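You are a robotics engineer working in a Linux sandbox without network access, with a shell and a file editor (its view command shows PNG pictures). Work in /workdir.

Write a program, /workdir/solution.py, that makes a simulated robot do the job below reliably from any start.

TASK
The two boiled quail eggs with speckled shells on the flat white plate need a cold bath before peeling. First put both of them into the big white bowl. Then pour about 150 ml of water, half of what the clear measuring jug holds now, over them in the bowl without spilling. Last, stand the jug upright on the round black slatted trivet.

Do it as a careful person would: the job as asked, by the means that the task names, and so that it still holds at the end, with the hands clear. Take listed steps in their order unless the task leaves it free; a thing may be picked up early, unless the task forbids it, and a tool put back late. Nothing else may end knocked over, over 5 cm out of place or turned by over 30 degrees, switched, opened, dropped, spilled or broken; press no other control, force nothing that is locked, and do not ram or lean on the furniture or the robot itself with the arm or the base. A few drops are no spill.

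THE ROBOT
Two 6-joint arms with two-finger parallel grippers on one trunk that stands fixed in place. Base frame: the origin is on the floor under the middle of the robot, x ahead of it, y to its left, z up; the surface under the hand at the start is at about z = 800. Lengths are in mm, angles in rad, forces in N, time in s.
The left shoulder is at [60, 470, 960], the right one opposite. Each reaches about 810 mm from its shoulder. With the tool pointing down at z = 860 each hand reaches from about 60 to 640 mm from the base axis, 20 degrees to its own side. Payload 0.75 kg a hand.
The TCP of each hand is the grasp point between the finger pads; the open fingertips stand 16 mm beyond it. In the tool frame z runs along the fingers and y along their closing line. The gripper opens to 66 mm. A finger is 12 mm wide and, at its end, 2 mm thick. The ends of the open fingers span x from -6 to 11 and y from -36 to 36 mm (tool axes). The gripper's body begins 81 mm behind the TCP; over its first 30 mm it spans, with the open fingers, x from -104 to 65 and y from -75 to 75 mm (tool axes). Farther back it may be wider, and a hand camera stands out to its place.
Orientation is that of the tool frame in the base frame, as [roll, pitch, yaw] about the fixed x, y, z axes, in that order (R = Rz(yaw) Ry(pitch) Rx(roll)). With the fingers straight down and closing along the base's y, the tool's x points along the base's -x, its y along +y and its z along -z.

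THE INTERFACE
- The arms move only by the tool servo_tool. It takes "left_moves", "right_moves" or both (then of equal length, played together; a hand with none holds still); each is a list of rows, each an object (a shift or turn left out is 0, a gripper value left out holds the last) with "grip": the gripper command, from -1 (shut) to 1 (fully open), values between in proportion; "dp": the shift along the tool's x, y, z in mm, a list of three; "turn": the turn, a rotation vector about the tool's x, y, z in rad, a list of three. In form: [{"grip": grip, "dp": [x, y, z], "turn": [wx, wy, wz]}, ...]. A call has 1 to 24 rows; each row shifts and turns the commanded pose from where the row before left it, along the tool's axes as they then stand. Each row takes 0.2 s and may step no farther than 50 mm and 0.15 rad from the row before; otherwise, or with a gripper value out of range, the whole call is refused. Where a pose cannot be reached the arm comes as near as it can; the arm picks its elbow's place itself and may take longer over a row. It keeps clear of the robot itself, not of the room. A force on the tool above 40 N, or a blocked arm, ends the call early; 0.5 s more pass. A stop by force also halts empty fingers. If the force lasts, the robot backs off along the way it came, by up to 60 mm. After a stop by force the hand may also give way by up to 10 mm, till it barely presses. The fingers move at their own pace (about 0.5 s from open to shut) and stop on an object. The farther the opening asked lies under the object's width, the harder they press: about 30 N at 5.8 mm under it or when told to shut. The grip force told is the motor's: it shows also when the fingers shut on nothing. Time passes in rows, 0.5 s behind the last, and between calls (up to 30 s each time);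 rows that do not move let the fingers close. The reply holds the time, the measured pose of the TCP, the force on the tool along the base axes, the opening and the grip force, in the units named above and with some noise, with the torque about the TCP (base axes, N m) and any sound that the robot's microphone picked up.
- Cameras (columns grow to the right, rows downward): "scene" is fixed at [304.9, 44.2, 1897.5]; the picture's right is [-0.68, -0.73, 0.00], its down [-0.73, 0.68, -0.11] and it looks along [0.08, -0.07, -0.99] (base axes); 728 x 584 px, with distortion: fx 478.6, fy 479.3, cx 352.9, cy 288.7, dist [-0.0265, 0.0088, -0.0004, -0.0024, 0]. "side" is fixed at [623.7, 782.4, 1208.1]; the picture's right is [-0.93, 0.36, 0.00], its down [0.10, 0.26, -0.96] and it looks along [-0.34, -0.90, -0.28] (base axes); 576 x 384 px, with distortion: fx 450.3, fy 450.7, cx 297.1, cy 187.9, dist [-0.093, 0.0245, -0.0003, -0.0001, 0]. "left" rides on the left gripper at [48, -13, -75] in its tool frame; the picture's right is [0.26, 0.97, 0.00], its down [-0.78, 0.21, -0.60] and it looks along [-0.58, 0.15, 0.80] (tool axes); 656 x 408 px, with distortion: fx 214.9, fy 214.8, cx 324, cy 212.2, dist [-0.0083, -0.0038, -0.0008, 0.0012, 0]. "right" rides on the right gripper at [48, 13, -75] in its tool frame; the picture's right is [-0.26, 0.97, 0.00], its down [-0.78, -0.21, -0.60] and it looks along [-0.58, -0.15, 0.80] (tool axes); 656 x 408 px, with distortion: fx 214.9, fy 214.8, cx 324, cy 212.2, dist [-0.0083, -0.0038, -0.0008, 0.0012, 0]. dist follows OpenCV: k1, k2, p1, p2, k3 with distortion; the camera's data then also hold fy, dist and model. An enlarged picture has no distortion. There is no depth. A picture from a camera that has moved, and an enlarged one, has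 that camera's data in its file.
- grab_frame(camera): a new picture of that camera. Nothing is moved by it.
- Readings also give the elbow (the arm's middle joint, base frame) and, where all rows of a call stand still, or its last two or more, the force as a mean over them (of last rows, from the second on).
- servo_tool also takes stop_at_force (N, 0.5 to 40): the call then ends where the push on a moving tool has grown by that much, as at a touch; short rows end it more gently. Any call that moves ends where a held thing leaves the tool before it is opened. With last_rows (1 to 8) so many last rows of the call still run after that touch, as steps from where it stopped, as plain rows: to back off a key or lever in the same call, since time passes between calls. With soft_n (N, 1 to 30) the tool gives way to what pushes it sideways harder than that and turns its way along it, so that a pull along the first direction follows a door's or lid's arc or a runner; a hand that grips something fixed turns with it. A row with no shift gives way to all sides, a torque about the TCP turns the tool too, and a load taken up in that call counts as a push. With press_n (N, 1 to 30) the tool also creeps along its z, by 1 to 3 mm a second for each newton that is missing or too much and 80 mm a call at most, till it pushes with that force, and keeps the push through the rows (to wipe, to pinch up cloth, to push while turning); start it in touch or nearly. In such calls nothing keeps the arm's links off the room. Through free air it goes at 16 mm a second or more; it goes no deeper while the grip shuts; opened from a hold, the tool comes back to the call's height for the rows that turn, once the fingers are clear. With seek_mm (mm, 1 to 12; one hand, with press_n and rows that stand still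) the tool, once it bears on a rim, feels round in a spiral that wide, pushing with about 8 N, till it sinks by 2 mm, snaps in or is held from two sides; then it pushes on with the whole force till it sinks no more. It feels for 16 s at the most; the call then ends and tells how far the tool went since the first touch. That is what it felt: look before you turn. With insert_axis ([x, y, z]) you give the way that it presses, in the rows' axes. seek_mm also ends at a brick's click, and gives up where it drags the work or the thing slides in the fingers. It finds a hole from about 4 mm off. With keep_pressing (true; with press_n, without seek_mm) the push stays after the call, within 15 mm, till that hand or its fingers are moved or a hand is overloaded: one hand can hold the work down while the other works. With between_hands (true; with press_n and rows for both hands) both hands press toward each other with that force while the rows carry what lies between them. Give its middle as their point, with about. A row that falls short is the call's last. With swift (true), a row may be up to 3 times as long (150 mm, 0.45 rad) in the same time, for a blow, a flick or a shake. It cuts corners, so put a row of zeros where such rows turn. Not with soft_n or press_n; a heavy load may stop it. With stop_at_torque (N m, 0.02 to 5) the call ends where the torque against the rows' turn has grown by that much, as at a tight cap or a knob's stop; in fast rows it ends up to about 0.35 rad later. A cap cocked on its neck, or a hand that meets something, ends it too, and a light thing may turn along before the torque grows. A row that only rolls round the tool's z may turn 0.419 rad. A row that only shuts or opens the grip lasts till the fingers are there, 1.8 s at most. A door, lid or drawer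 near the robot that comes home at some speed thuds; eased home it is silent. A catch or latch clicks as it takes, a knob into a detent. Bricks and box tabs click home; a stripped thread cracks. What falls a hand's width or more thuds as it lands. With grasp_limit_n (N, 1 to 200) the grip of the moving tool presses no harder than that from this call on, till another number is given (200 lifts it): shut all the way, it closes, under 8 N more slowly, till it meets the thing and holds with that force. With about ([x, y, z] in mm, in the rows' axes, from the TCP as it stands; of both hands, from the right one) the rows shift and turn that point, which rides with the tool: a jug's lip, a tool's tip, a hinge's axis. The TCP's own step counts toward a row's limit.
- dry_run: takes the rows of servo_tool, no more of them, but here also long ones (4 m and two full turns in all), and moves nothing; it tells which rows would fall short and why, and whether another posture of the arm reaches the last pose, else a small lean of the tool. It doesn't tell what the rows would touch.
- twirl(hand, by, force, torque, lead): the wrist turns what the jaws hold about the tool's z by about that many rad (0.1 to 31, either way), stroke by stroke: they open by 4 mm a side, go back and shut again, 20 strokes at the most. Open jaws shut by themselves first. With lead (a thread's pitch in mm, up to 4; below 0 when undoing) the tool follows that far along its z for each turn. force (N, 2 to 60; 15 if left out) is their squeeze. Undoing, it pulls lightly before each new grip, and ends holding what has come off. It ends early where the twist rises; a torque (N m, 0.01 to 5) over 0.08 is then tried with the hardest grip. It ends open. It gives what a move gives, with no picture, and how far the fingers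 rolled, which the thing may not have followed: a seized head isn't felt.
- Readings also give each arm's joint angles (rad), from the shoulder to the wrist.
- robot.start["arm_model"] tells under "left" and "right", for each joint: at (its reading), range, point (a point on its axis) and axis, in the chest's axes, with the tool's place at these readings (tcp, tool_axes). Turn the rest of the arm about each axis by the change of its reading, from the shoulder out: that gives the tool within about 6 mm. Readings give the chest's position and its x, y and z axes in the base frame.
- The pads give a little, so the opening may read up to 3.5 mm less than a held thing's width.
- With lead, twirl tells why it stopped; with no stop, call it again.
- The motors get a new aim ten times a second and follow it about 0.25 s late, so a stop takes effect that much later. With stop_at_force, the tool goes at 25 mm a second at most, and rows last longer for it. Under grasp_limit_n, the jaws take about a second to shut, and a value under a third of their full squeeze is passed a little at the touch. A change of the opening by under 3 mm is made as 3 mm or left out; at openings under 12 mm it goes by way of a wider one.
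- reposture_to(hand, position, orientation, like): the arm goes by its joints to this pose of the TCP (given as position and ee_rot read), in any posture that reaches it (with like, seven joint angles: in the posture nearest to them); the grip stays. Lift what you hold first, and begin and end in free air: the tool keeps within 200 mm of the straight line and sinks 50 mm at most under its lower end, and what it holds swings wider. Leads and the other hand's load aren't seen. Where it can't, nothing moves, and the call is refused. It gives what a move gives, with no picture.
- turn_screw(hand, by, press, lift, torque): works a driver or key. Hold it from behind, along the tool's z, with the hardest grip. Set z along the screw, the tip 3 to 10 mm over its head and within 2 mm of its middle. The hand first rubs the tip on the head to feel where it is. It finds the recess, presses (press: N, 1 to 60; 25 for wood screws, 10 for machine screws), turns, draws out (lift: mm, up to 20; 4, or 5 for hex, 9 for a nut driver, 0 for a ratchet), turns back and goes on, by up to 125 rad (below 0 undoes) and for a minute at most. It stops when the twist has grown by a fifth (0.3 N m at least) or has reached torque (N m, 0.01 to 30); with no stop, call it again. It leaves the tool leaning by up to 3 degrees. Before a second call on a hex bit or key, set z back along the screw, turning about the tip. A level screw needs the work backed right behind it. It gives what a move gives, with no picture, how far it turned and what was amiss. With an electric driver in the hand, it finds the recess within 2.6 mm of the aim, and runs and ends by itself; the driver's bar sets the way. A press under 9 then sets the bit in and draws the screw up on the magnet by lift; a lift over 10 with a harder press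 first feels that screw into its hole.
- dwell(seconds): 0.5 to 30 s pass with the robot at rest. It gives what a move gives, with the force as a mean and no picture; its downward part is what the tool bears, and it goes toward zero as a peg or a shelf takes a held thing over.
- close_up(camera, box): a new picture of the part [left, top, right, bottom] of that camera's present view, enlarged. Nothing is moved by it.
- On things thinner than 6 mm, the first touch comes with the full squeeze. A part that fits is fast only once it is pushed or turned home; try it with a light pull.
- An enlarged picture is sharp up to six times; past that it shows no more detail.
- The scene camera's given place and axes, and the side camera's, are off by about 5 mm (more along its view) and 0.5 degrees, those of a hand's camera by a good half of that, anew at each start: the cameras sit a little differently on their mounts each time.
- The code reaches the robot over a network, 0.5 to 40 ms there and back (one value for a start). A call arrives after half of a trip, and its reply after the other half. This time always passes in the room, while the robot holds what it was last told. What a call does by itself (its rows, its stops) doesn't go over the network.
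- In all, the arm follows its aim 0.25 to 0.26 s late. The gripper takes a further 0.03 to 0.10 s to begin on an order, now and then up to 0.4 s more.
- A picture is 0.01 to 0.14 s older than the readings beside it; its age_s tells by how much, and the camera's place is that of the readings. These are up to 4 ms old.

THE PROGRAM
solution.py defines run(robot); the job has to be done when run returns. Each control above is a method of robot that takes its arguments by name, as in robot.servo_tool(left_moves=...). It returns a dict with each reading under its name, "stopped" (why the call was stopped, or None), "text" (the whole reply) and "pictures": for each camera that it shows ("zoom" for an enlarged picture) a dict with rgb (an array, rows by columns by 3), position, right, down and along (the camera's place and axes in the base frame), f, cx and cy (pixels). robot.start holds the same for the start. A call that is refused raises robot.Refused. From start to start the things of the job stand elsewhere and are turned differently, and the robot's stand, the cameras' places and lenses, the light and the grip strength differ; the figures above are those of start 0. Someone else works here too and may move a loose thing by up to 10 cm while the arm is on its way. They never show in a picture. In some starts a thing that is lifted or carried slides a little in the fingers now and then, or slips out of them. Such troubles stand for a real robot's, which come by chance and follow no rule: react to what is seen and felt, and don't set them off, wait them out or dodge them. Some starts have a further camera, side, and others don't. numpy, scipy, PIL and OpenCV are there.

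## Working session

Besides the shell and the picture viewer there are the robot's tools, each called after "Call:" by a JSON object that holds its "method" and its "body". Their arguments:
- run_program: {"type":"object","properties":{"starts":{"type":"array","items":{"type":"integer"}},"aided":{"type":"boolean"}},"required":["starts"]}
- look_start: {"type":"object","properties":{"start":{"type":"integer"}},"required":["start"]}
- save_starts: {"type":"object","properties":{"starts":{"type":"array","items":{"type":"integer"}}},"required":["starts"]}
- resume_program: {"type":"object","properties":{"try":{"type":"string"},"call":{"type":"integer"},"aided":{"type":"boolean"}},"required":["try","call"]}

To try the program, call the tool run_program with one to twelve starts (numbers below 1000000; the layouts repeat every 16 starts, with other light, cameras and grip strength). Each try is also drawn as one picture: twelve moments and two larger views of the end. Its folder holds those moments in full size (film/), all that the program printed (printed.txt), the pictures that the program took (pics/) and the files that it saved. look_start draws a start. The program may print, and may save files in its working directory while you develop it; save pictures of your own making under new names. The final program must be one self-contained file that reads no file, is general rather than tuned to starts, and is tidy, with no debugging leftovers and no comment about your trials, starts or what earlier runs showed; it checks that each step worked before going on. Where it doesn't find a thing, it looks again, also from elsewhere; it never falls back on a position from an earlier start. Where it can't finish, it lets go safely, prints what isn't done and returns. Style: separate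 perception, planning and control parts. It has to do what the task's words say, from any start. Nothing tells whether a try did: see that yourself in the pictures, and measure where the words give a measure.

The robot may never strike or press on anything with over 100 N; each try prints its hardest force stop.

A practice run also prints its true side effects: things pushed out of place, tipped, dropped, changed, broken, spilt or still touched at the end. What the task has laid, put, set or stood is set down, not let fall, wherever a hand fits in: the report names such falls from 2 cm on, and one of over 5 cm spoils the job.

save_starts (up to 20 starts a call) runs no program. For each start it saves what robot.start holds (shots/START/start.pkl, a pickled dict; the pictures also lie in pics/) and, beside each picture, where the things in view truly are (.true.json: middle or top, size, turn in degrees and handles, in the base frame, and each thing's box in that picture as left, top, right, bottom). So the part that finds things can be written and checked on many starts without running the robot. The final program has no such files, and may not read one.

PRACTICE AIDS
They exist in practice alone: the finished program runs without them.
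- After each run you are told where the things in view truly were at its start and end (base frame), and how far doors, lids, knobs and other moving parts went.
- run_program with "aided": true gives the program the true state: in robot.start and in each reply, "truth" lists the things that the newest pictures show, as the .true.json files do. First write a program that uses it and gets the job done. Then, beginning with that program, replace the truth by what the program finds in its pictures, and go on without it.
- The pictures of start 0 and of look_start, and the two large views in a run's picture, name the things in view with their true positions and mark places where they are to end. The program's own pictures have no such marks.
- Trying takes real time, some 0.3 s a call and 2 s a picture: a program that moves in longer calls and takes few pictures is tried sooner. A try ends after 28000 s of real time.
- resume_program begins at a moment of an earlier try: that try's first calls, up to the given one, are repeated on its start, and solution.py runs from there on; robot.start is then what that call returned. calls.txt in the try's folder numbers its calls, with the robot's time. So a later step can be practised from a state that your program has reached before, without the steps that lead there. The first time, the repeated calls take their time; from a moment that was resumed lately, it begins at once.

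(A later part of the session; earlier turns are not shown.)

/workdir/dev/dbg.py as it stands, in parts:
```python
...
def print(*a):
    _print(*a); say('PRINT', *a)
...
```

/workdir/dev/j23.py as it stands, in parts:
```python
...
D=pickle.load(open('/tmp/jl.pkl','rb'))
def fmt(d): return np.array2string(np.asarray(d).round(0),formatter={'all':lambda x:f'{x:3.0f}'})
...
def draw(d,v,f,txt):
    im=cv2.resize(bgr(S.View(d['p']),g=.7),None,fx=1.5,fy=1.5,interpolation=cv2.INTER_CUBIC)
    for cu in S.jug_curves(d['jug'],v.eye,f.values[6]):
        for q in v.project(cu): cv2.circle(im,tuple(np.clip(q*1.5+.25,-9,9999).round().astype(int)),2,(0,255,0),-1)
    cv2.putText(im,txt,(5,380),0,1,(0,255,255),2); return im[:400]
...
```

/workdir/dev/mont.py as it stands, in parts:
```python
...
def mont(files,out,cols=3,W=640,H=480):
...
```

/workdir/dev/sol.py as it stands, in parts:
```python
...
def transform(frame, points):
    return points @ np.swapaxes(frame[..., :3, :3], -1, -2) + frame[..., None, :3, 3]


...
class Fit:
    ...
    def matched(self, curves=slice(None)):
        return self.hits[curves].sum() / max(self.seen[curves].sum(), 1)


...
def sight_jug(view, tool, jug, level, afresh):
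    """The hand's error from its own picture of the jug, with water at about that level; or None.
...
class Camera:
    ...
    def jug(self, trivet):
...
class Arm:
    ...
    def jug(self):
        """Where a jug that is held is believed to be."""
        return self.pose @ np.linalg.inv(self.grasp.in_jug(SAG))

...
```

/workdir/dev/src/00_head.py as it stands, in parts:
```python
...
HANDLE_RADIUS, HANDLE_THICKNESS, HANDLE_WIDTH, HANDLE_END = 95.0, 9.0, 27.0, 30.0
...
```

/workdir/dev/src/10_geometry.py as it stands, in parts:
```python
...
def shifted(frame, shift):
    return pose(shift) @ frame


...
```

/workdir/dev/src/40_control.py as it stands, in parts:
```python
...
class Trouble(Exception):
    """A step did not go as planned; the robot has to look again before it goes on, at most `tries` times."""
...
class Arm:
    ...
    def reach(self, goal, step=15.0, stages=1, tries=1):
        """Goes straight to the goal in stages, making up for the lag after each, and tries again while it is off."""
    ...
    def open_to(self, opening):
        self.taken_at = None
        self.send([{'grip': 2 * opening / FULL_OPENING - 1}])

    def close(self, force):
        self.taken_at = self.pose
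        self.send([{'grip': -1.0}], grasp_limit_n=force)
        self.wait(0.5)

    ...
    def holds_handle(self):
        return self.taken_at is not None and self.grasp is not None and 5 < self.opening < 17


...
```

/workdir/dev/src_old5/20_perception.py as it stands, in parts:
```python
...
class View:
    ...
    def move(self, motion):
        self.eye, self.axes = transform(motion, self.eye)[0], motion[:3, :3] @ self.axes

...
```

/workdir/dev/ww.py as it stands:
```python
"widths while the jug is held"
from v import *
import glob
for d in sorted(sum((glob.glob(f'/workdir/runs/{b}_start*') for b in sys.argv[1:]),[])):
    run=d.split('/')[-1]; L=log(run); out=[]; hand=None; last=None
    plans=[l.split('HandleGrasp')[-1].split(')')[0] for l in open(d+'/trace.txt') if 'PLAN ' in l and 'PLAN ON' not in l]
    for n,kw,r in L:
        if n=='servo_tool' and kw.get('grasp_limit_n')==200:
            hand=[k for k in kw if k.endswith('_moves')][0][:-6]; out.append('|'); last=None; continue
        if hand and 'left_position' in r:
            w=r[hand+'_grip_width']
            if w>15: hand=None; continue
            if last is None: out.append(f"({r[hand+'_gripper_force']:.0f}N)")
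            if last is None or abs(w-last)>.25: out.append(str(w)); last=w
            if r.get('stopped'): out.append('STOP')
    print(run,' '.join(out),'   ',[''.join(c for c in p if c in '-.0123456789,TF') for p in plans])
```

```bash
cd /workdir/dev; cat j21.py; cat j23.py; cat v.py | head -40
```

```text
from j13 import *
import pickle
out=[]
for d in sorted(glob.glob('/workdir/runs/*')):
    run=os.path.basename(d)
    if int(run[:3])<26 or not os.path.exists(d+'/log.pkl'): continue
    try:
        for kw,p,v,rd,bel in looks(run):
            out.append(dict(run=run,afresh=kw['afresh'],jug=kw['world']['jug'],p=p,v=v,rd=rd,bel=bel,flip=bool(v.eye[2]>bel[2,3]+50)))
    except Exception as e: print(run,repr(e))
pickle.dump(out,open('/tmp/jl.pkl','wb'))
from collections import Counter
print(len(out),Counter((o['afresh'],o['flip']) for o in out))
print([o['run'][:3]+o['run'][9:] for o in out if o['flip'] and o['afresh']])
"chain replay: far look with the present code, then the close look from that belief"
from v import *
import pickle,itertools,time,cv2,copy
from multiprocessing import Pool
cv2.setNumThreads(1)
D=pickle.load(open('/tmp/jl.pkl','rb'))
def fmt(d): return np.array2string(np.asarray(d).round(0),formatter={'all':lambda x:f'{x:3.0f}'})
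orig=S.fit_curves; fits=[]
def fc(*a,**k): f=orig(*a,**k); fits.append(f); return f
S.fit_curves=fc
def go(v,bel,jug,afresh):
    fits.clear(); r=S.sight_jug(v,bel,jug,44.5,afresh); f=max(fits,key=lambda f:f.hits.sum()+f.hits[S.HANDLE_CURVES].sum()-.25*f.seen.sum()); return r,f
def draw(d,v,f,txt):
    im=cv2.resize(bgr(S.View(d['p']),g=.7),None,fx=1.5,fy=1.5,interpolation=cv2.INTER_CUBIC)
    for cu in S.jug_curves(d['jug'],v.eye,f.values[6]):
        for q in v.project(cu): cv2.circle(im,tuple(np.clip(q*1.5+.25,-9,9999).round().astype(int)),2,(0,255,0),-1)
    cv2.putText(im,txt,(5,380),0,1,(0,255,255),2); return im[:400]
def one(i):
    d=D[i]; t=time.time(); r,f=go(d['v'],d['bel'],d['jug'],True); ims=[]
    s=f"{d['run'][:3]} {d['run'][9:]} {'F' if d['flip'] else ' '} far {f.matched():.2f}/{f.matched(S.HANDLE_CURVES):.2f} {fmt(f.values[:3])}{fmt(np.degrees(f.values[3:6]))} {'NO' if r is None else '  '} {time.time()-t:.0f}s"
    if r is not None and i+1<len(D) and not D[i+1]['afresh']:
        n=D[i+1]; err=S.difference(r@d['bel'],d['rd']); bel=S.plus(n['rd'],err); v=copy.deepcopy(n['v']); v.move(bel@np.linalg.inv(n['bel']))
        r,f=go(v,bel,n['jug'],False); m=S.hand_error(f.values,S.wrist_of(bel)); jug=n['jug']
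        pin=S.transform(jug,np.array([-S.HANDLE_RADIUS,0,S.PINCH_HEIGHT]))[0]
        s+=f" | near {f.matched():.2f}/{f.matched(S.HANDLE_CURVES):.2f} rim {f.hits[0]:2d}/{f.seen[0]:2d} {fmt(jug[:3,:3].T@(S.transform(m,pin)[0]-pin))} {'NO' if r is None else ''}"
        v.move(m)
        if n['flip'] or f.matched()<.58: ims.append(draw(n,v,f,f"{d['run'][9:]} {f.matched():.2f}"))
    print(s,flush=True); return ims
if __name__=='__main__':
    with Pool(2) as pl: ims=sum(pl.map(one,[i for i,d in enumerate(D) if d['afresh']],1),[])
    mont(ims,'m.png',3,656,267)
from rp import *
import sys
"v.py run cols W H n1 n2 ... : pictures by call number"
def calls(L): return [x for x in L if not x[0].startswith('mark')]
if __name__=='__main__':
    ims=[]
    cols,W,Hh=map(int,sys.argv[1:4])
    for a in sys.argv[4:]:
        if not a.isdigit(): C=calls(log(a)); run=a; continue
        p=list(C[int(a)][2]['pictures'].values())[0]; im=np.ascontiguousarray(p['rgb'][...,::-1]); cv2.putText(im,f'{run} {a}',(5,20),0,.6,(0,255,255),1); ims.append(im)
    mont(ims,'m.png',cols,W,Hh)
```

```bash
cd /workdir/dev; sed -i 's/int(run\[:3\])<26/int(run[:3])<int(sys.argv[1]) or 38<int(run[:3])<54/' j21.py; python j21.py 54; timeout 500 python j23.py
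```

```text
42 Counter({(False, False): 16, (True, False): 13, (True, True): 7, (False, True): 6})
['054400', '054401', '054402', '054409', '054412', '054413', '054413']
054 401   far 0.64/0.57 [ -1   8  -1][ -1  -2   1]    3s | near 0.75/0.66 rim  0/ 0 [ -1   1   0] 
054 400 F far 0.89/0.69 [ -8  -5  -6][  0  -1   1]    4s | near 0.68/0.64 rim 50/57 [ -1   4   1] 
054 401 F far 0.84/0.67 [ 16  16  -2][ -2   1   3]    4s | near 0.74/0.72 rim 61/74 [  2  -2   2] 
054 402 F far 0.74/0.49 [  1   0  -1][  4  -0  -1]    4s | near 0.70/0.70 rim 33/41 [  0   3  -0] 
054 403   far 0.63/0.54 [ -2   5  -1][ -1  -1  -0]    4s | near 0.78/0.75 rim  0/ 0 [  0   4  -1] 
054 404   far 0.78/0.67 [  7  -5  -5][ -1  -1   3]    5s | near 0.66/0.80 rim 21/49 [  1  -3   5] 
054 405   far 0.73/0.59 [ -2  16  -9][ -2  -2   3]    5s | near 0.67/0.66 rim 22/36 [  7  -1   1] 
054 405   far 0.73/0.72 [ -5   9  -1][ -2   2   4]    4s | near 0.60/0.55 rim  0/ 0 [  2  -2   5] 
054 407   far 0.64/0.40 [ -6  12   6][  2  -4   2]    4s | near 0.63/0.41 rim  0/ 0 [-10  -7   0] 
054 407   far 0.65/0.46 [ -7  12   6][  1  -4   3]    4s | near 0.65/0.45 rim  0/ 0 [-10  -7  -2] 
054 407   far 0.64/0.39 [-13   6 -12][ -4  -2   1]    5s | near 0.72/0.52 rim 25/26 [  4  -1   0] 
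054 409 F far 0.78/1.00 [-19   2   7][ -2   3   2]    4s | near 0.40/0.51 rim 15/60 [  3  -6  -5] NO
054 409   far 0.70/0.70 [ -2  11 -12][ -3  -1  -1]    5s | near 0.85/0.87 rim  0/ 0 [-16  -3   1] 
054 410   far 0.74/0.72 [  7  -3  -5][ -3  -1   3]    5s | near 0.77/0.74 rim  2/ 4 [  0   0  -3] 
054 412 F far 0.74/0.54 [  0  -6  -5][ -1  -3   0]    5s | near 0.70/0.62 rim 46/61 [ -0   2  -1] 
054 413   far 0.69/0.37 [ 14   2   1][ -0  -2   1]    4s | near 0.63/0.47 rim  0/ 0 [ -3  -2   3] 
054 413 F far 0.88/0.54 [ 14  -1  -2][ -1  -1  -0]    3s
054 413 F far 0.74/0.54 [ 12  -5  -3][ -1  -0   3]    4s | near 0.69/0.59 rim 31/39 [  0  -0  -2] 
054 413   far 0.54/0.46 [ 22 -12  -4][  0  -0   1]    4s | near 0.53/0.56 rim  0/ 0 [ -3   8  -1] 
054 414   far 0.70/0.72 [  2  -8  -5][  0  -0   2]    4s | near 0.65/0.63 rim 17/39 [  2  -3   2] 
```

View /workdir/dev/m.png

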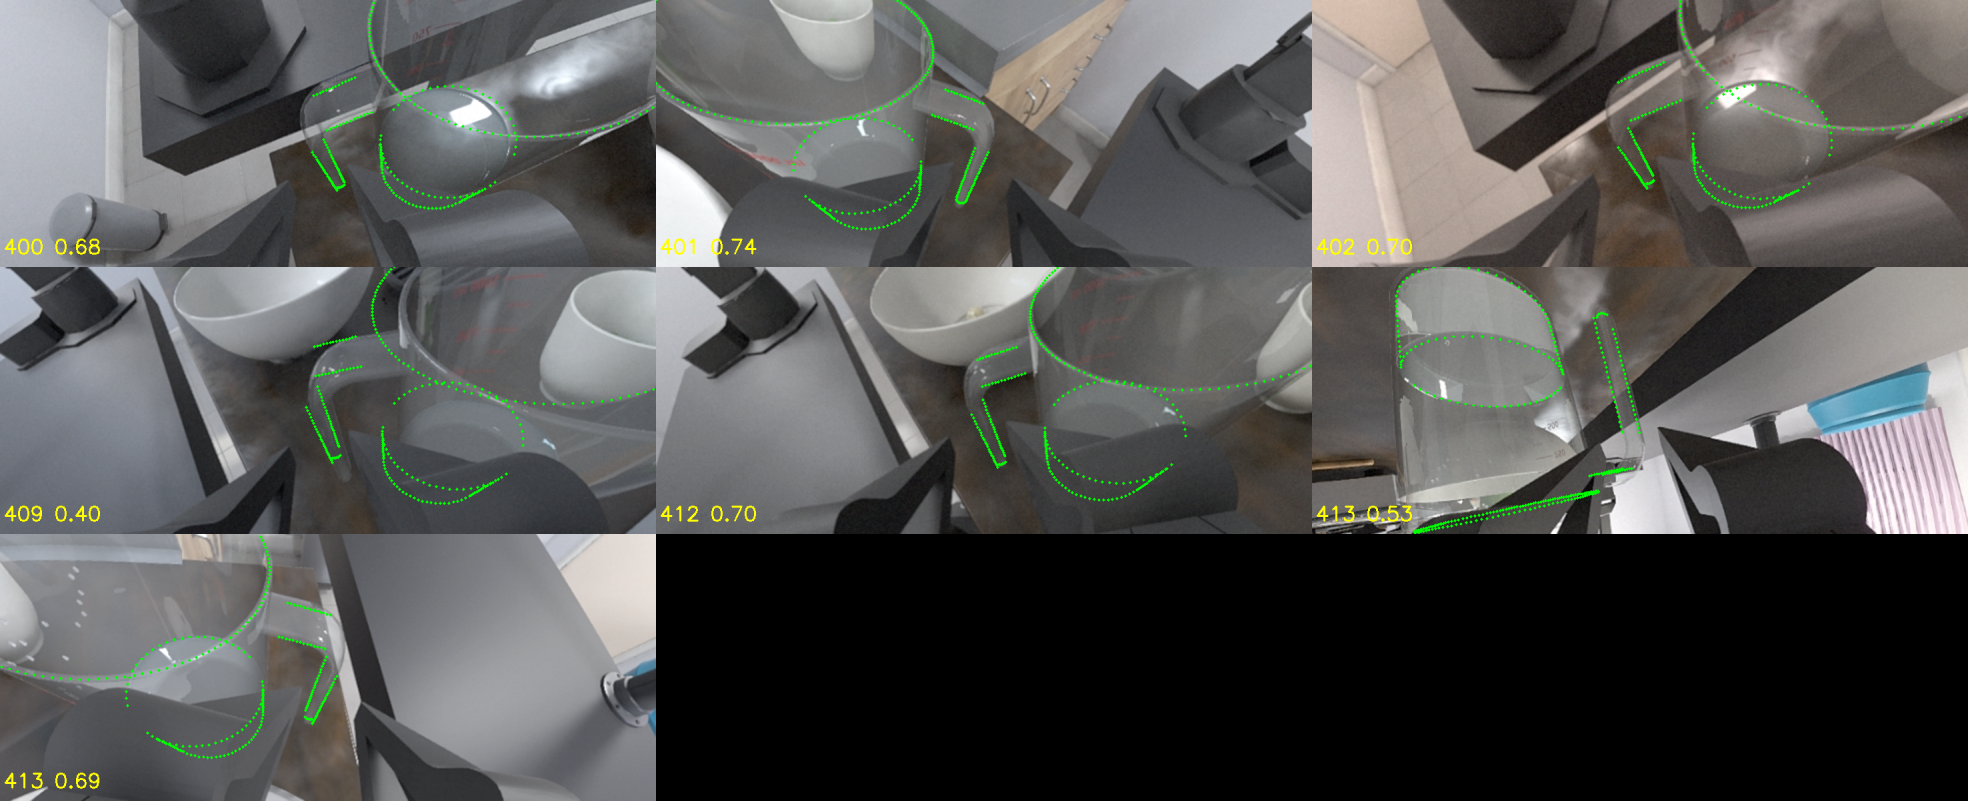

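```bash
cd /workdir/dev; cat > j24.py <<'E'
from j23 import *
def two(i):
    n=D[i]; jug=n['jug']; pin=S.transform(jug,np.array([-S.HANDLE_RADIUS,0,S.PINCH_HEIGHT]))[0]; s=f"{n['run'][9:]} {'F' if n['flip'] else ' '}"; ims=[]
    for afresh in (False,True):
        v=copy.deepcopy(n['v']); fits.clear(); r=S.sight_jug(v,n['bel'],jug,46,afresh); f=max(fits,key=lambda f:f.hits.sum()+f.hits[S.HANDLE_CURVES].sum()-.25*f.seen.sum())
        s+=f" | {f.matched():.2f}/{f.matched(S.HANDLE_CURVES):.2f} "+('NO' if r is None else fmt(jug[:3,:3].T@(S.transform(r,pin)[0]-pin))+fmt(np.degrees(f.values[3:6])))
        if afresh and r is not None and n['run'][9:] in ('409','407'): v.move(r); ims.append(draw(n,v,f,s[:6]))
    print(s,flush=True); return ims
if __name__=='__main__':
    with Pool(2) as pl: ims=sum(pl.map(two,[i for i,d in enumerate(D) if not d['afresh']],1),[])
    mont(ims,'m.png',3,656,267)
E
timeout 500 python j24.py
```

```text
401   | 0.75/0.62 [ -1   0   1][  0  -0   0] | 0.75/0.62 [ -1   0   1][  0  -1   0]
400 F | 0.64/0.54 [ -1   1  -0][ -0   1   0] | 0.68/0.65 [ -1   4   1][  0   1  -3]
401 F | 0.73/0.72 [  2  -2   2][  0  -1   1] | 0.74/0.72 [  2  -2   2][  0  -1   1]
402 F | 0.71/0.69 [  1   3  -1][ -0   1   0] | 0.71/0.67 [  1   0  -1][  0   1   2]
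403   | 0.77/0.72 [ -0   4  -1][ -1  -0  -1] | 0.75/0.71 [  0   5  -1][ -1  -1  -2]
404   | 0.69/0.80 [  0  -4   5][ -0  -2   1] | 0.71/0.89 [ -1  -0  10][  0   1  -2]
405   | 0.68/0.66 [  7  -1   1][  1  -0   1] | 0.71/0.72 [  7  -3   1][  1  -0   3]
405   | 0.73/0.77 [ -0  -1   0][ -0  -0   0] | 0.70/0.85 [ -0  -3  -1][ -0   0   2]
405   | 0.47/0.67 [  2  -1   5][ -1  -1  -1] | 0.56/0.59 [  1  -1  16][ -0  -0  -0]
407   | 0.58/0.35 [-10  -8  -1][ -2   1   3] | 0.68/0.62 [-11 -13   2][ -1   1   5]
407   | 0.66/0.42 [-10  -7  -1][  0   1   2] | 0.73/0.56 [-10  -8  -5][ -1   1   3]
407   | 0.67/0.56 [ -1  -3   3][ -1  -0   2] | 0.67/0.60 [ -1  -4   3][ -1   0   2]
407   | 0.72/0.51 [  4  -1   0][  1   0   1] | 0.74/0.52 [  4  -2  -1][  0   0   2]
409 F | 0.44/0.56 NO | 0.49/0.67 [  1  -3   6][  2  -4  -3]
409   | 0.82/0.80 [-17  -3   1][  1   1   3] | 0.83/0.88 [-16   2   1][  1   1   1]
409   | 0.76/0.67 [ -0   2  -1][ -0  -0  -1] | 0.81/0.77 [  0   4  -2][ -0  -0  -2]
410   | 0.75/0.70 [  0   0  -3][  0   1   0] | 0.71/0.75 [ -0  -0  -3][  1   1   1]
412 F | 0.70/0.60 [ -0   2  -1][  1   0  -0] | 0.68/0.64 [ -0   3  -2][  1   1   0]
413   | 0.54/0.57 [ -3   8  -1][  0   0   1] | 0.58/0.38 [  1  14  -5][ -1  -0   0]
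413   | 0.65/0.53 [ -3  -2   3][ -1   0   1] | 0.62/0.41 [ -1   1  -1][ -0  -0  -0]
413 F | 0.70/0.62 [  0  -0  -2][ -0  -0  -1] | 0.62/0.47 [  1  -0  -3][  1  -1  -0]
414   | 0.67/0.64 [  2  -1   3][ -1  -1   0] | 0.69/0.68 [  2  -7  -1][ -1  -1   4]
```

View /workdir/dev/m.png

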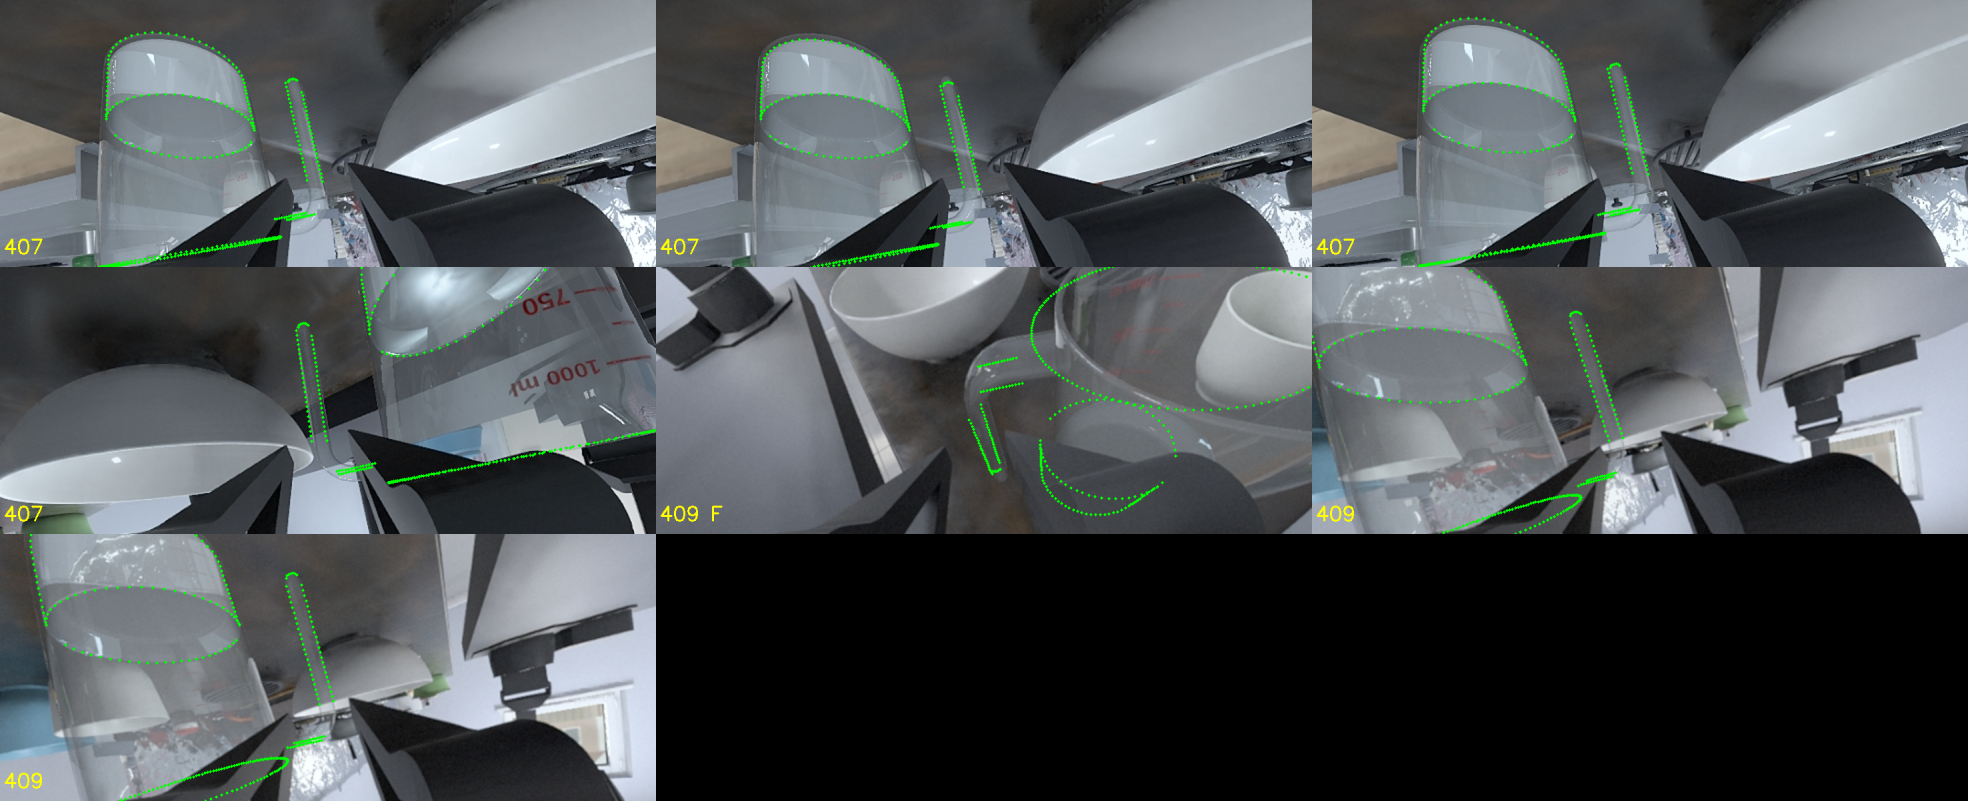

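```bash
cd /workdir/dev; wc -l src/*; grep -n "def take_jug" -A95 src/40_control.py; grep -n "blind_tilt" src/*
```

```text
   55 src/00_head.py
  166 src/10_geometry.py
  510 src/20_perception.py
  585 src/30_planning.py
  657 src/40_control.py
 1973 total
504:    def take_jug(self, arm, grasp):
505-        """Pinches the handle's edge first and then, with the fingers barely open so they clear the jug, all of it."""
506-        above, ready, pinch = grasp.approach(self.world.jug)
507-        arm.grasp = grasp
508-        arm.open_to(grasp.OPENING)
509-        arm.travel(grasp.viewpoint(self.world), self.world)
510-        self.see_jug(arm, afresh=True)
511-        arm.reach(above, 25)
512-        try:
513-            for _ in range(3):
514-                arm.reach(ready, 20, tries=2)
515-                self.see_jug(arm, afresh=False)
516-                if abs(arm.miss(ready)[:3] @ ready[:3, 1]) < 4:
517-                    break
518-            arm.reach(shifted(pinch, -12 * pinch[:3, 2]), 8, stages=3, tries=2)
519-            arm.close(200)
520-            arm.error[:3] += (arm.miss(pinch)[:3] @ pinch[:3, 1]) * pinch[:3, 1]
521-            for depth in (0, 6):
522-                arm.open_to(grasp.SLIT)
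523-                arm.reach(shifted(pinch, depth * pinch[:3, 2]), 4, tries=2)
524-                arm.close(200)
525-                if arm.opening > HANDLE_THICKNESS - 0.2:
526-                    break
527-            if not arm.holds_handle():
528-                raise Trouble('the handle is not in the fingers')
529-        except Trouble:
530-            self.let_go(arm, self.world.jug)
531-            raise
532-
533-    def lift_jug(self, arm):
534-        jug = self.world.jug
535-        arm.lag = np.array([0, 0, 12.0, 0, 0, 0])
536-        arm.reach(lifted(arm.grasp, jug, jug[2, 3] + 35), 6)
537-        if not arm.holds_handle():
538-            self.let_go(arm, arm.jug)
539-            raise Trouble('the jug has slipped out')
540-        self.glide(arm, [arm.pose, lifted(arm.grasp, jug)], 10)
541-
542-    def let_go(self, arm, jug):
543-        ready = arm.grasp.approach(jug)[1]
544-        arm.open_to(arm.grasp.OPENING)
545-        arm.lag = np.array([0, 0, 6.0, 0, 0, 0])
546-        arm.reach(ready, 10, stages=2)
547-        arm.reach(shifted(ready, 50 * UP), 25)
548-
549-    def hold_upright(self, arm):
550-        arm.rise(lifted(arm.grasp, pose(arm.jug[:3, 3], rot('z', bearing(arm.jug[:3, 0])))), 12)
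551-
552-    def carry_jug(self, arm, goal):
553-        self.glide(arm, carry_way(self.world, arm.grasp, arm.pose, goal)[1] or swing(arm.hand, arm.pose, goal), 16)
554-
555-    def glide(self, arm, way, step):
556-        """Takes the jug along a way without a jerk."""
557-        arm.follow(eased(way, step, 0.07))
558-        arm.take_up(way[-1])
559-        if not arm.holds_handle():
560-            raise Trouble('the jug has slipped out')
561-
562-    def pour(self, arm, heading):
563-        """Tips the jug by small steps until the bowl shows the wanted amount."""
564-        def tipped(start, end):
565-            tilts = np.linspace(start, end, int(abs(end - start) / 0.05) + 2)[1:]
566-            return [pouring_pose(self.world.bowl, heading, tilt) @ arm.grasp.in_jug(SAG) for tilt in tilts]
567-
568-        self.carry_jug(arm, tipped(0, 0)[-1])
569-        self.measure_water()
570-        self.see_held_rim(arm)
571-        tilt, first = 0.0, DRY_TILT + self.poured / POURED_PER_RAD
572-        try:
573-            for goal in np.linspace(0, first, 4)[1:]:
574-                way, tilt = tipped(tilt, goal), goal
575-                arm.follow(way)
576-                arm.take_up(way[-1])
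577-            for _ in range(60):
578-                before = self.poured
579-                self.measure_water()
580-                missing, rise = self.wanted - self.poured, self.poured - before
581-                if missing < 4:
582-                    break
583-                if tilt > (STEEPEST_TILT if self.poured else self.blind_tilt):
584-                    self.blind_tilt = min(tilt + 0.05, STEEPEST_TILT)
585-                    raise Trouble('the bowl is not seen to fill')
586-                if missing > 3 * rise:
587-                    step = np.clip(0.3 * missing / POURED_PER_RAD, 0.008, 0.025)
588-                    way, tilt = tipped(tilt, tilt + step), tilt + step
589-                    arm.follow(way)
590-                arm.wait(1.8)
591-        finally:
592-            arm.lag[2] += 6
593-            arm.follow(tipped(tilt, 0))
594-        arm.take_up(tipped(0, 0)[-1])
595-        self.measure_water()
596-        if self.needs_water():
597-            raise Trouble('there is too little water in the bowl')
598-
599-    def see_held_rim(self, arm):
src/40_control.py:224:        self.content, self.poured, self.blind_tilt = 2 * PORTION, 0.0, DRY_TILT + 0.26
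src/40_control.py:583:                if tilt > (STEEPEST_TILT if self.poured else self.blind_tilt):
src/40_control.py:584:                    self.blind_tilt = min(tilt + 0.05, STEEPEST_TILT)
```

```bash
cd /workdir/dev; cp -r src src_old10; python - <<'E'
p='src/40_control.py'
s=open(p).read()
old=s[s.index("            for depth in (0, 6):\n"):s.index("            if not arm.holds_handle():\n                raise Trouble('the handle is not in the fingers')")]
new="""            depth = 0 if arm.opening > HANDLE_THICKNESS - 0.2 else 6
            arm.open_to(grasp.SLIT)
            arm.reach(shifted(pinch, depth * pinch[:3, 2]), 4, tries=2)
            arm.close(200)
"""
s=s.replace(old,new).replace("DRY_TILT + 0.26","DRY_TILT + 0.29")
open(p,'w').write(s)
E
python ww.py 054; cat src/00_head.py src/10_geometry.py
```

```text
054_start400 | (30N) 9.9 | (30N) 9.3 9.0     [',1,0.87,0.12,T']
054_start401 | (21N) 10.1 | (22N) 10.1 | (21N) 10.1 | (21N) 9.3 8.9     [',1,0.96,0.12,F', ',-1,1.08,0.12,T']
054_start402 | (33N) 10.1 | (33N) 8.7 | (33N) 7.0 6.5     [',1,0.87,0.12,T']
054_start403 | (24N) 9.9 | (24N) 9.9 10.2 9.9 9.6     [',1,0.87,0.12,F']
054_start404 | (33N) 9.5 | (33N) 9.8 9.5 9.2 9.5 9.2     [',-1,0.96,0.12,F']
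054_start405 | (33N) 9.6 | (33N) 9.8 | (33N) 9.4 | (34N) 9.1 9.4     [',-1,0.96,0.12,F', ',-1,0.96,0.0,F']
054_start407 | (33N) 9.7 | (33N) 9.7 0.0 STOP | (33N) 9.7 | (33N) 9.4 9.7 9.4     [',1,0.87,0.12,F', ',1,0.87,0.12,F', ',-1,0.87,0.0,F']
054_start409 | (33N) 10.0 | (33N) 9.6     [',1,1.08,-0.1,T', ',1,1.08,-0.1,F']
054_start410 | (32N) 9.0 | (33N) 9.7     [',-1,0.96,0.12,F']
054_start412 | (33N) 9.9 | (33N) 9.2     [',1,1.08,0.0,T']
054_start413 | (33N) 10.0 | (33N) 10.0 9.5 0.0 STOP | (33N) 10.0 | (33N) 8.8 | (33N) 8.5 8.2 6.8 | (33N) 9.8 | (33N) 9.0 8.5     [',1,0.96,0.12,F', '10210.68T13552405.-131.936.', ',1,0.96,0.12,F', ',-1,0.96,0.0,T']
054_start414 | (33N) 9.7 | (34N) 9.7 8.9     [',-1,0.96,0.12,F']
"""Put two quail eggs into a bowl, pour half of a jug of water over them, stand the jug on a trivet.

Parts: geometry, perception, planning, control. Lengths are in mm, angles in rad, volumes in ml.
Poses are 4 x 4 matrices in the base frame.
"""
import itertools
from collections import Counter
from contextlib import contextmanager, suppress
from dataclasses import dataclass, field, replace
from functools import cache

import cv2
import numpy as np
from scipy.ndimage import correlate1d, map_coordinates
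from scipy.optimize import least_squares
from scipy.spatial.transform import Rotation

# Sizes of the things. The jug's frame has its origin under the jug's axis and x toward the spout.
COUNTER = 800.0
PLATE_RADIUS, PLATE_RIM, PLATE_FLOOR = 99.3, 818.5, 805.5
BOWL_RADIUS, BOWL_RIM, BOWL_FLOOR = 124.0, 898.5, 807.5
CUP_RADIUS, CUP_RIM = 47.5, 874.0
TRIVET_RADIUS, TRIVET_TOP, SLAT_PITCH = 90.0, 818.0, 21.0
EGG_COUNT, EGG_LENGTH, EGG_WIDTH = 2, 34.0, 27.0
JUG_RADIUS, JUG_BASE_RADIUS, JUG_HEIGHT, SPOUT_LENGTH = 58.65, 49.0, 144.0, 11.55
HANDLE_RADIUS, HANDLE_THICKNESS, HANDLE_WIDTH, HANDLE_END = 95.0, 9.0, 27.0, 30.0
HANDLE_TOP, HANDLE_TOP_WIDTH, PINCH_HEIGHT = 132.0, 22.0, 96.0
LIP = np.array([JUG_RADIUS + SPOUT_LENGTH, 0.0, JUG_HEIGHT])

# Outlines seen from above, as (distance from the axis, height).
PLATE_PROFILE = [(0, PLATE_FLOOR), (62, PLATE_FLOOR), (76, 812), (97, 820), (100, 820), (101, COUNTER)]
BOWL_PROFILE = [(0, BOWL_FLOOR), (52, BOWL_FLOOR), (73, 825), (100, 857), (121, 900), (125, 900), (126, COUNTER)]

# The sink unit and the stove as blocks: (middle, from midway between the dishes; half width; top).
FITTINGS = [((293, -835, 0), 300, 862), ((516, 428, 0), 356, 915)]

# Water: the jug's inside, and what the bowl holds with two eggs in it, as (radius of the calm water's edge, volume).
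# Rippled water has no meniscus, so its edge looks narrower.
JUG_FLOOR, JUG_FLOOR_RADIUS, JUG_TAPER = 4.0, 47.35, 0.065
BOWL_CONTENT, MENISCUS = [(54, 25), (60, 62), (64.2, 91), (70, 136), (75.4, 184), (86, 300)], 5.0
PORTION = 150.0
JUG_WEIGHT = {'full': 4.5, 'half': 3.0}  # N

# The robot.
SHOULDERS = {'left': np.array([60.0, 470.0, 960.0]), 'right': np.array([60.0, -470.0, 960.0])}
OTHER_HAND = {'left': 'right', 'right': 'left'}
UPPER_ARM, FOREARM, HAND_LENGTH, ELBOW_BEND = 305.9, 300.0, 199.8, 0.1968
FULL_REACH, EASY_REACH = 599.0, 582.0  # from the shoulder to the wrist
ARM_WEIGHTS = (8.4, 8.3, 3.8)  # N, lumped at the elbow, the wrist and the TCP
SHOULDER_STRENGTH = 10.1  # N m, the load that a shoulder lifts with ease
STAND_FRONT, STAND_TOP = 205.0, 840.0
FULL_OPENING = 66.0
UP = np.array([0.0, 0.0, 1.0])


# ---------------------------------------------------------------------------------------------
# Geometry
# ---------------------------------------------------------------------------------------------

def rot(axis, angle):
    """Rotation matrix (or one for each angle) about 'x', 'y' or 'z'."""
    return Rotation.from_rotvec(np.multiply.outer(angle, np.eye(3)['xyz'.index(axis)])).as_matrix()


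def rotation(vector):
    return Rotation.from_rotvec(vector).as_matrix()


def rotation_vector(matrix):
    return Rotation.from_matrix(matrix).as_rotvec()


def pose(position=(0, 0, 0), axes=np.eye(3)):
    result = np.eye(4)
    result[:3, :3], result[:3, 3] = axes, position
    return result


def shifted(frame, shift):
    return pose(shift) @ frame


def plus(frame, change):
    """The pose changed by a shift and a turn about its own origin, both along the base axes."""
    return pose(frame[:3, 3] + change[:3], rotation(change[3:]) @ frame[:3, :3])


def difference(frame, other):
    return np.r_[frame[:3, 3] - other[:3, 3], rotation_vector(frame[:3, :3] @ other[:3, :3].T)]


def turned_about(point, axes):
    """The motion that turns by `axes` and leaves `point` in its place."""
    return pose(point - axes @ point, axes)


def transform(frame, points):
    return points @ np.swapaxes(frame[..., :3, :3], -1, -2) + frame[..., None, :3, 3]


def pointing_down(heading, pitch=0.0):
    """Tool axes with the fingers swung by `pitch` from straight down toward `heading`."""
    return rot('z', heading) @ rot('y', -pitch) @ np.diag([-1.0, 1.0, -1.0])


def wrist_of(poses):
    return poses[..., :3, 3] - HAND_LENGTH * poses[..., :3, 2]


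def wrap(angle):
    return (angle + np.pi) % (2 * np.pi) - np.pi


def bearing(vector):
    return np.arctan2(vector[..., 1], vector[..., 0])


def direction(angle):
    return np.stack([np.cos(angle), np.sin(angle), np.zeros_like(angle, dtype=float)], -1)


def span(a, b):
    """Distance as seen from above."""
    return np.linalg.norm(np.asarray(a)[..., :2] - np.asarray(b)[..., :2], axis=-1)


def at_height(point, z):
    return np.array([point[0], point[1], z], float)


def nearer_to(point, other, distance):
    """The point, drawn level toward the other until it is no farther from it than `distance`."""
    return point + at_height(other - point, 0) * max(0.0, 1 - distance / (span(point, other) + 1e-9))


def angles(count):
    return np.linspace(-np.pi, np.pi, count, endpoint=False)


def circle(centre, radius, count=120):
    return centre + radius * direction(angles(count))


def line(start, goal, step=25.0, turn=0.1):
    """Poses on the straight way from `start` (left out) to `goal`."""
    shift, swing = goal[:3, 3] - start[:3, 3], rotation_vector(start[:3, :3].T @ goal[:3, :3])
    count = max(1, int(np.ceil(max(np.linalg.norm(shift) / step, np.linalg.norm(swing) / turn))))
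    return [pose(start[:3, 3] + t * shift, start[:3, :3] @ rotation(t * swing))
            for t in np.arange(1, count + 1) / count]


def eased(way, step, turn):
    """Poses along a way, at most `step` and `turn` apart, that gather speed and lose it again gently."""
    changes = np.array([difference(b, a) for a, b in zip(way, way[1:])])
    sizes = np.maximum(np.linalg.norm(changes[:, :3], axis=1) / step, np.linalg.norm(changes[:, 3:], axis=1) / turn)
    marks = np.r_[0, np.cumsum(sizes + 1e-6)]
    rows = np.arange(int(marks[-1]) + 4)
    progress = np.cumsum(np.minimum(4, np.minimum(rows, rows[::-1]) + 1))
    places = np.interp(progress / progress[-1] * marks[-1], marks, np.arange(len(way)))
    stretches = np.minimum(places.astype(int), len(way) - 2)
    return [plus(way[i], (place - i) * changes[i]) for place, i in zip(places, stretches)]


@dataclass
class Egg:
    centre: np.ndarray
    yaw: float


@dataclass
class World:
    """The middle of each thing's rim or top, the jug's pose, and the poses at which a hand has failed to take hold."""
    bowl: np.ndarray = None
    plate: np.ndarray = None
    trivet: np.ndarray = None
    jug: np.ndarray = None
    cups: list = field(default_factory=list)
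    eggs: list = field(default_factory=list)
    failures: list = field(default_factory=list)

    def doubt(self, hand, frame):
        """How often that hand has failed to take hold at about that pose."""
        offs = [difference(frame, failed) for failed_hand, failed in self.failures if failed_hand == hand]
        return sum(np.linalg.norm(off[:3]) < 25 and np.linalg.norm(off[3:]) < 0.4 for off in offs)

    def is_laid_out(self):
        return all(thing is not None for thing in (self.bowl, self.plate, self.trivet, self.jug))

    @property
    def middle(self):
        return (self.bowl + self.plate) / 2

    def in_bowl(self, egg):
        return span(egg.centre, self.bowl) < BOWL_RADIUS - 45

    def is_free(self, point, room):
        """Whether a place on the counter has that much room to its front edge and to all things but the jug."""
        things = [(self.bowl, BOWL_RADIUS), (self.plate, PLATE_RADIUS), (self.trivet, TRIVET_RADIUS)]
        things += [(cup, CUP_RADIUS) for cup in self.cups]
        front = self.middle[0] - BOWL_RADIUS + 3
        return point[0] > front + room and all(span(point, axis) > radius + room for axis, radius in things)

    def dish_near(self, point):
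        """The middle and the radius of the rim of the nearer dish, or None."""
        dishes = [dish for dish in ((self.plate, PLATE_RADIUS), (self.bowl, BOWL_RADIUS)) if dish[0] is not None]
        return min(dishes, key=lambda dish: span(dish[0], point), default=None)


def water_radius(level):
    return JUG_FLOOR_RADIUS + JUG_TAPER * (level - JUG_FLOOR)


def jug_content(level):
    return np.pi * water_radius((JUG_FLOOR + level) / 2) ** 2 * (level - JUG_FLOOR) / 1000


def level_for(content):
    levels = np.linspace(JUG_FLOOR, JUG_HEIGHT)
    return np.interp(content, jug_content(levels), levels)
```

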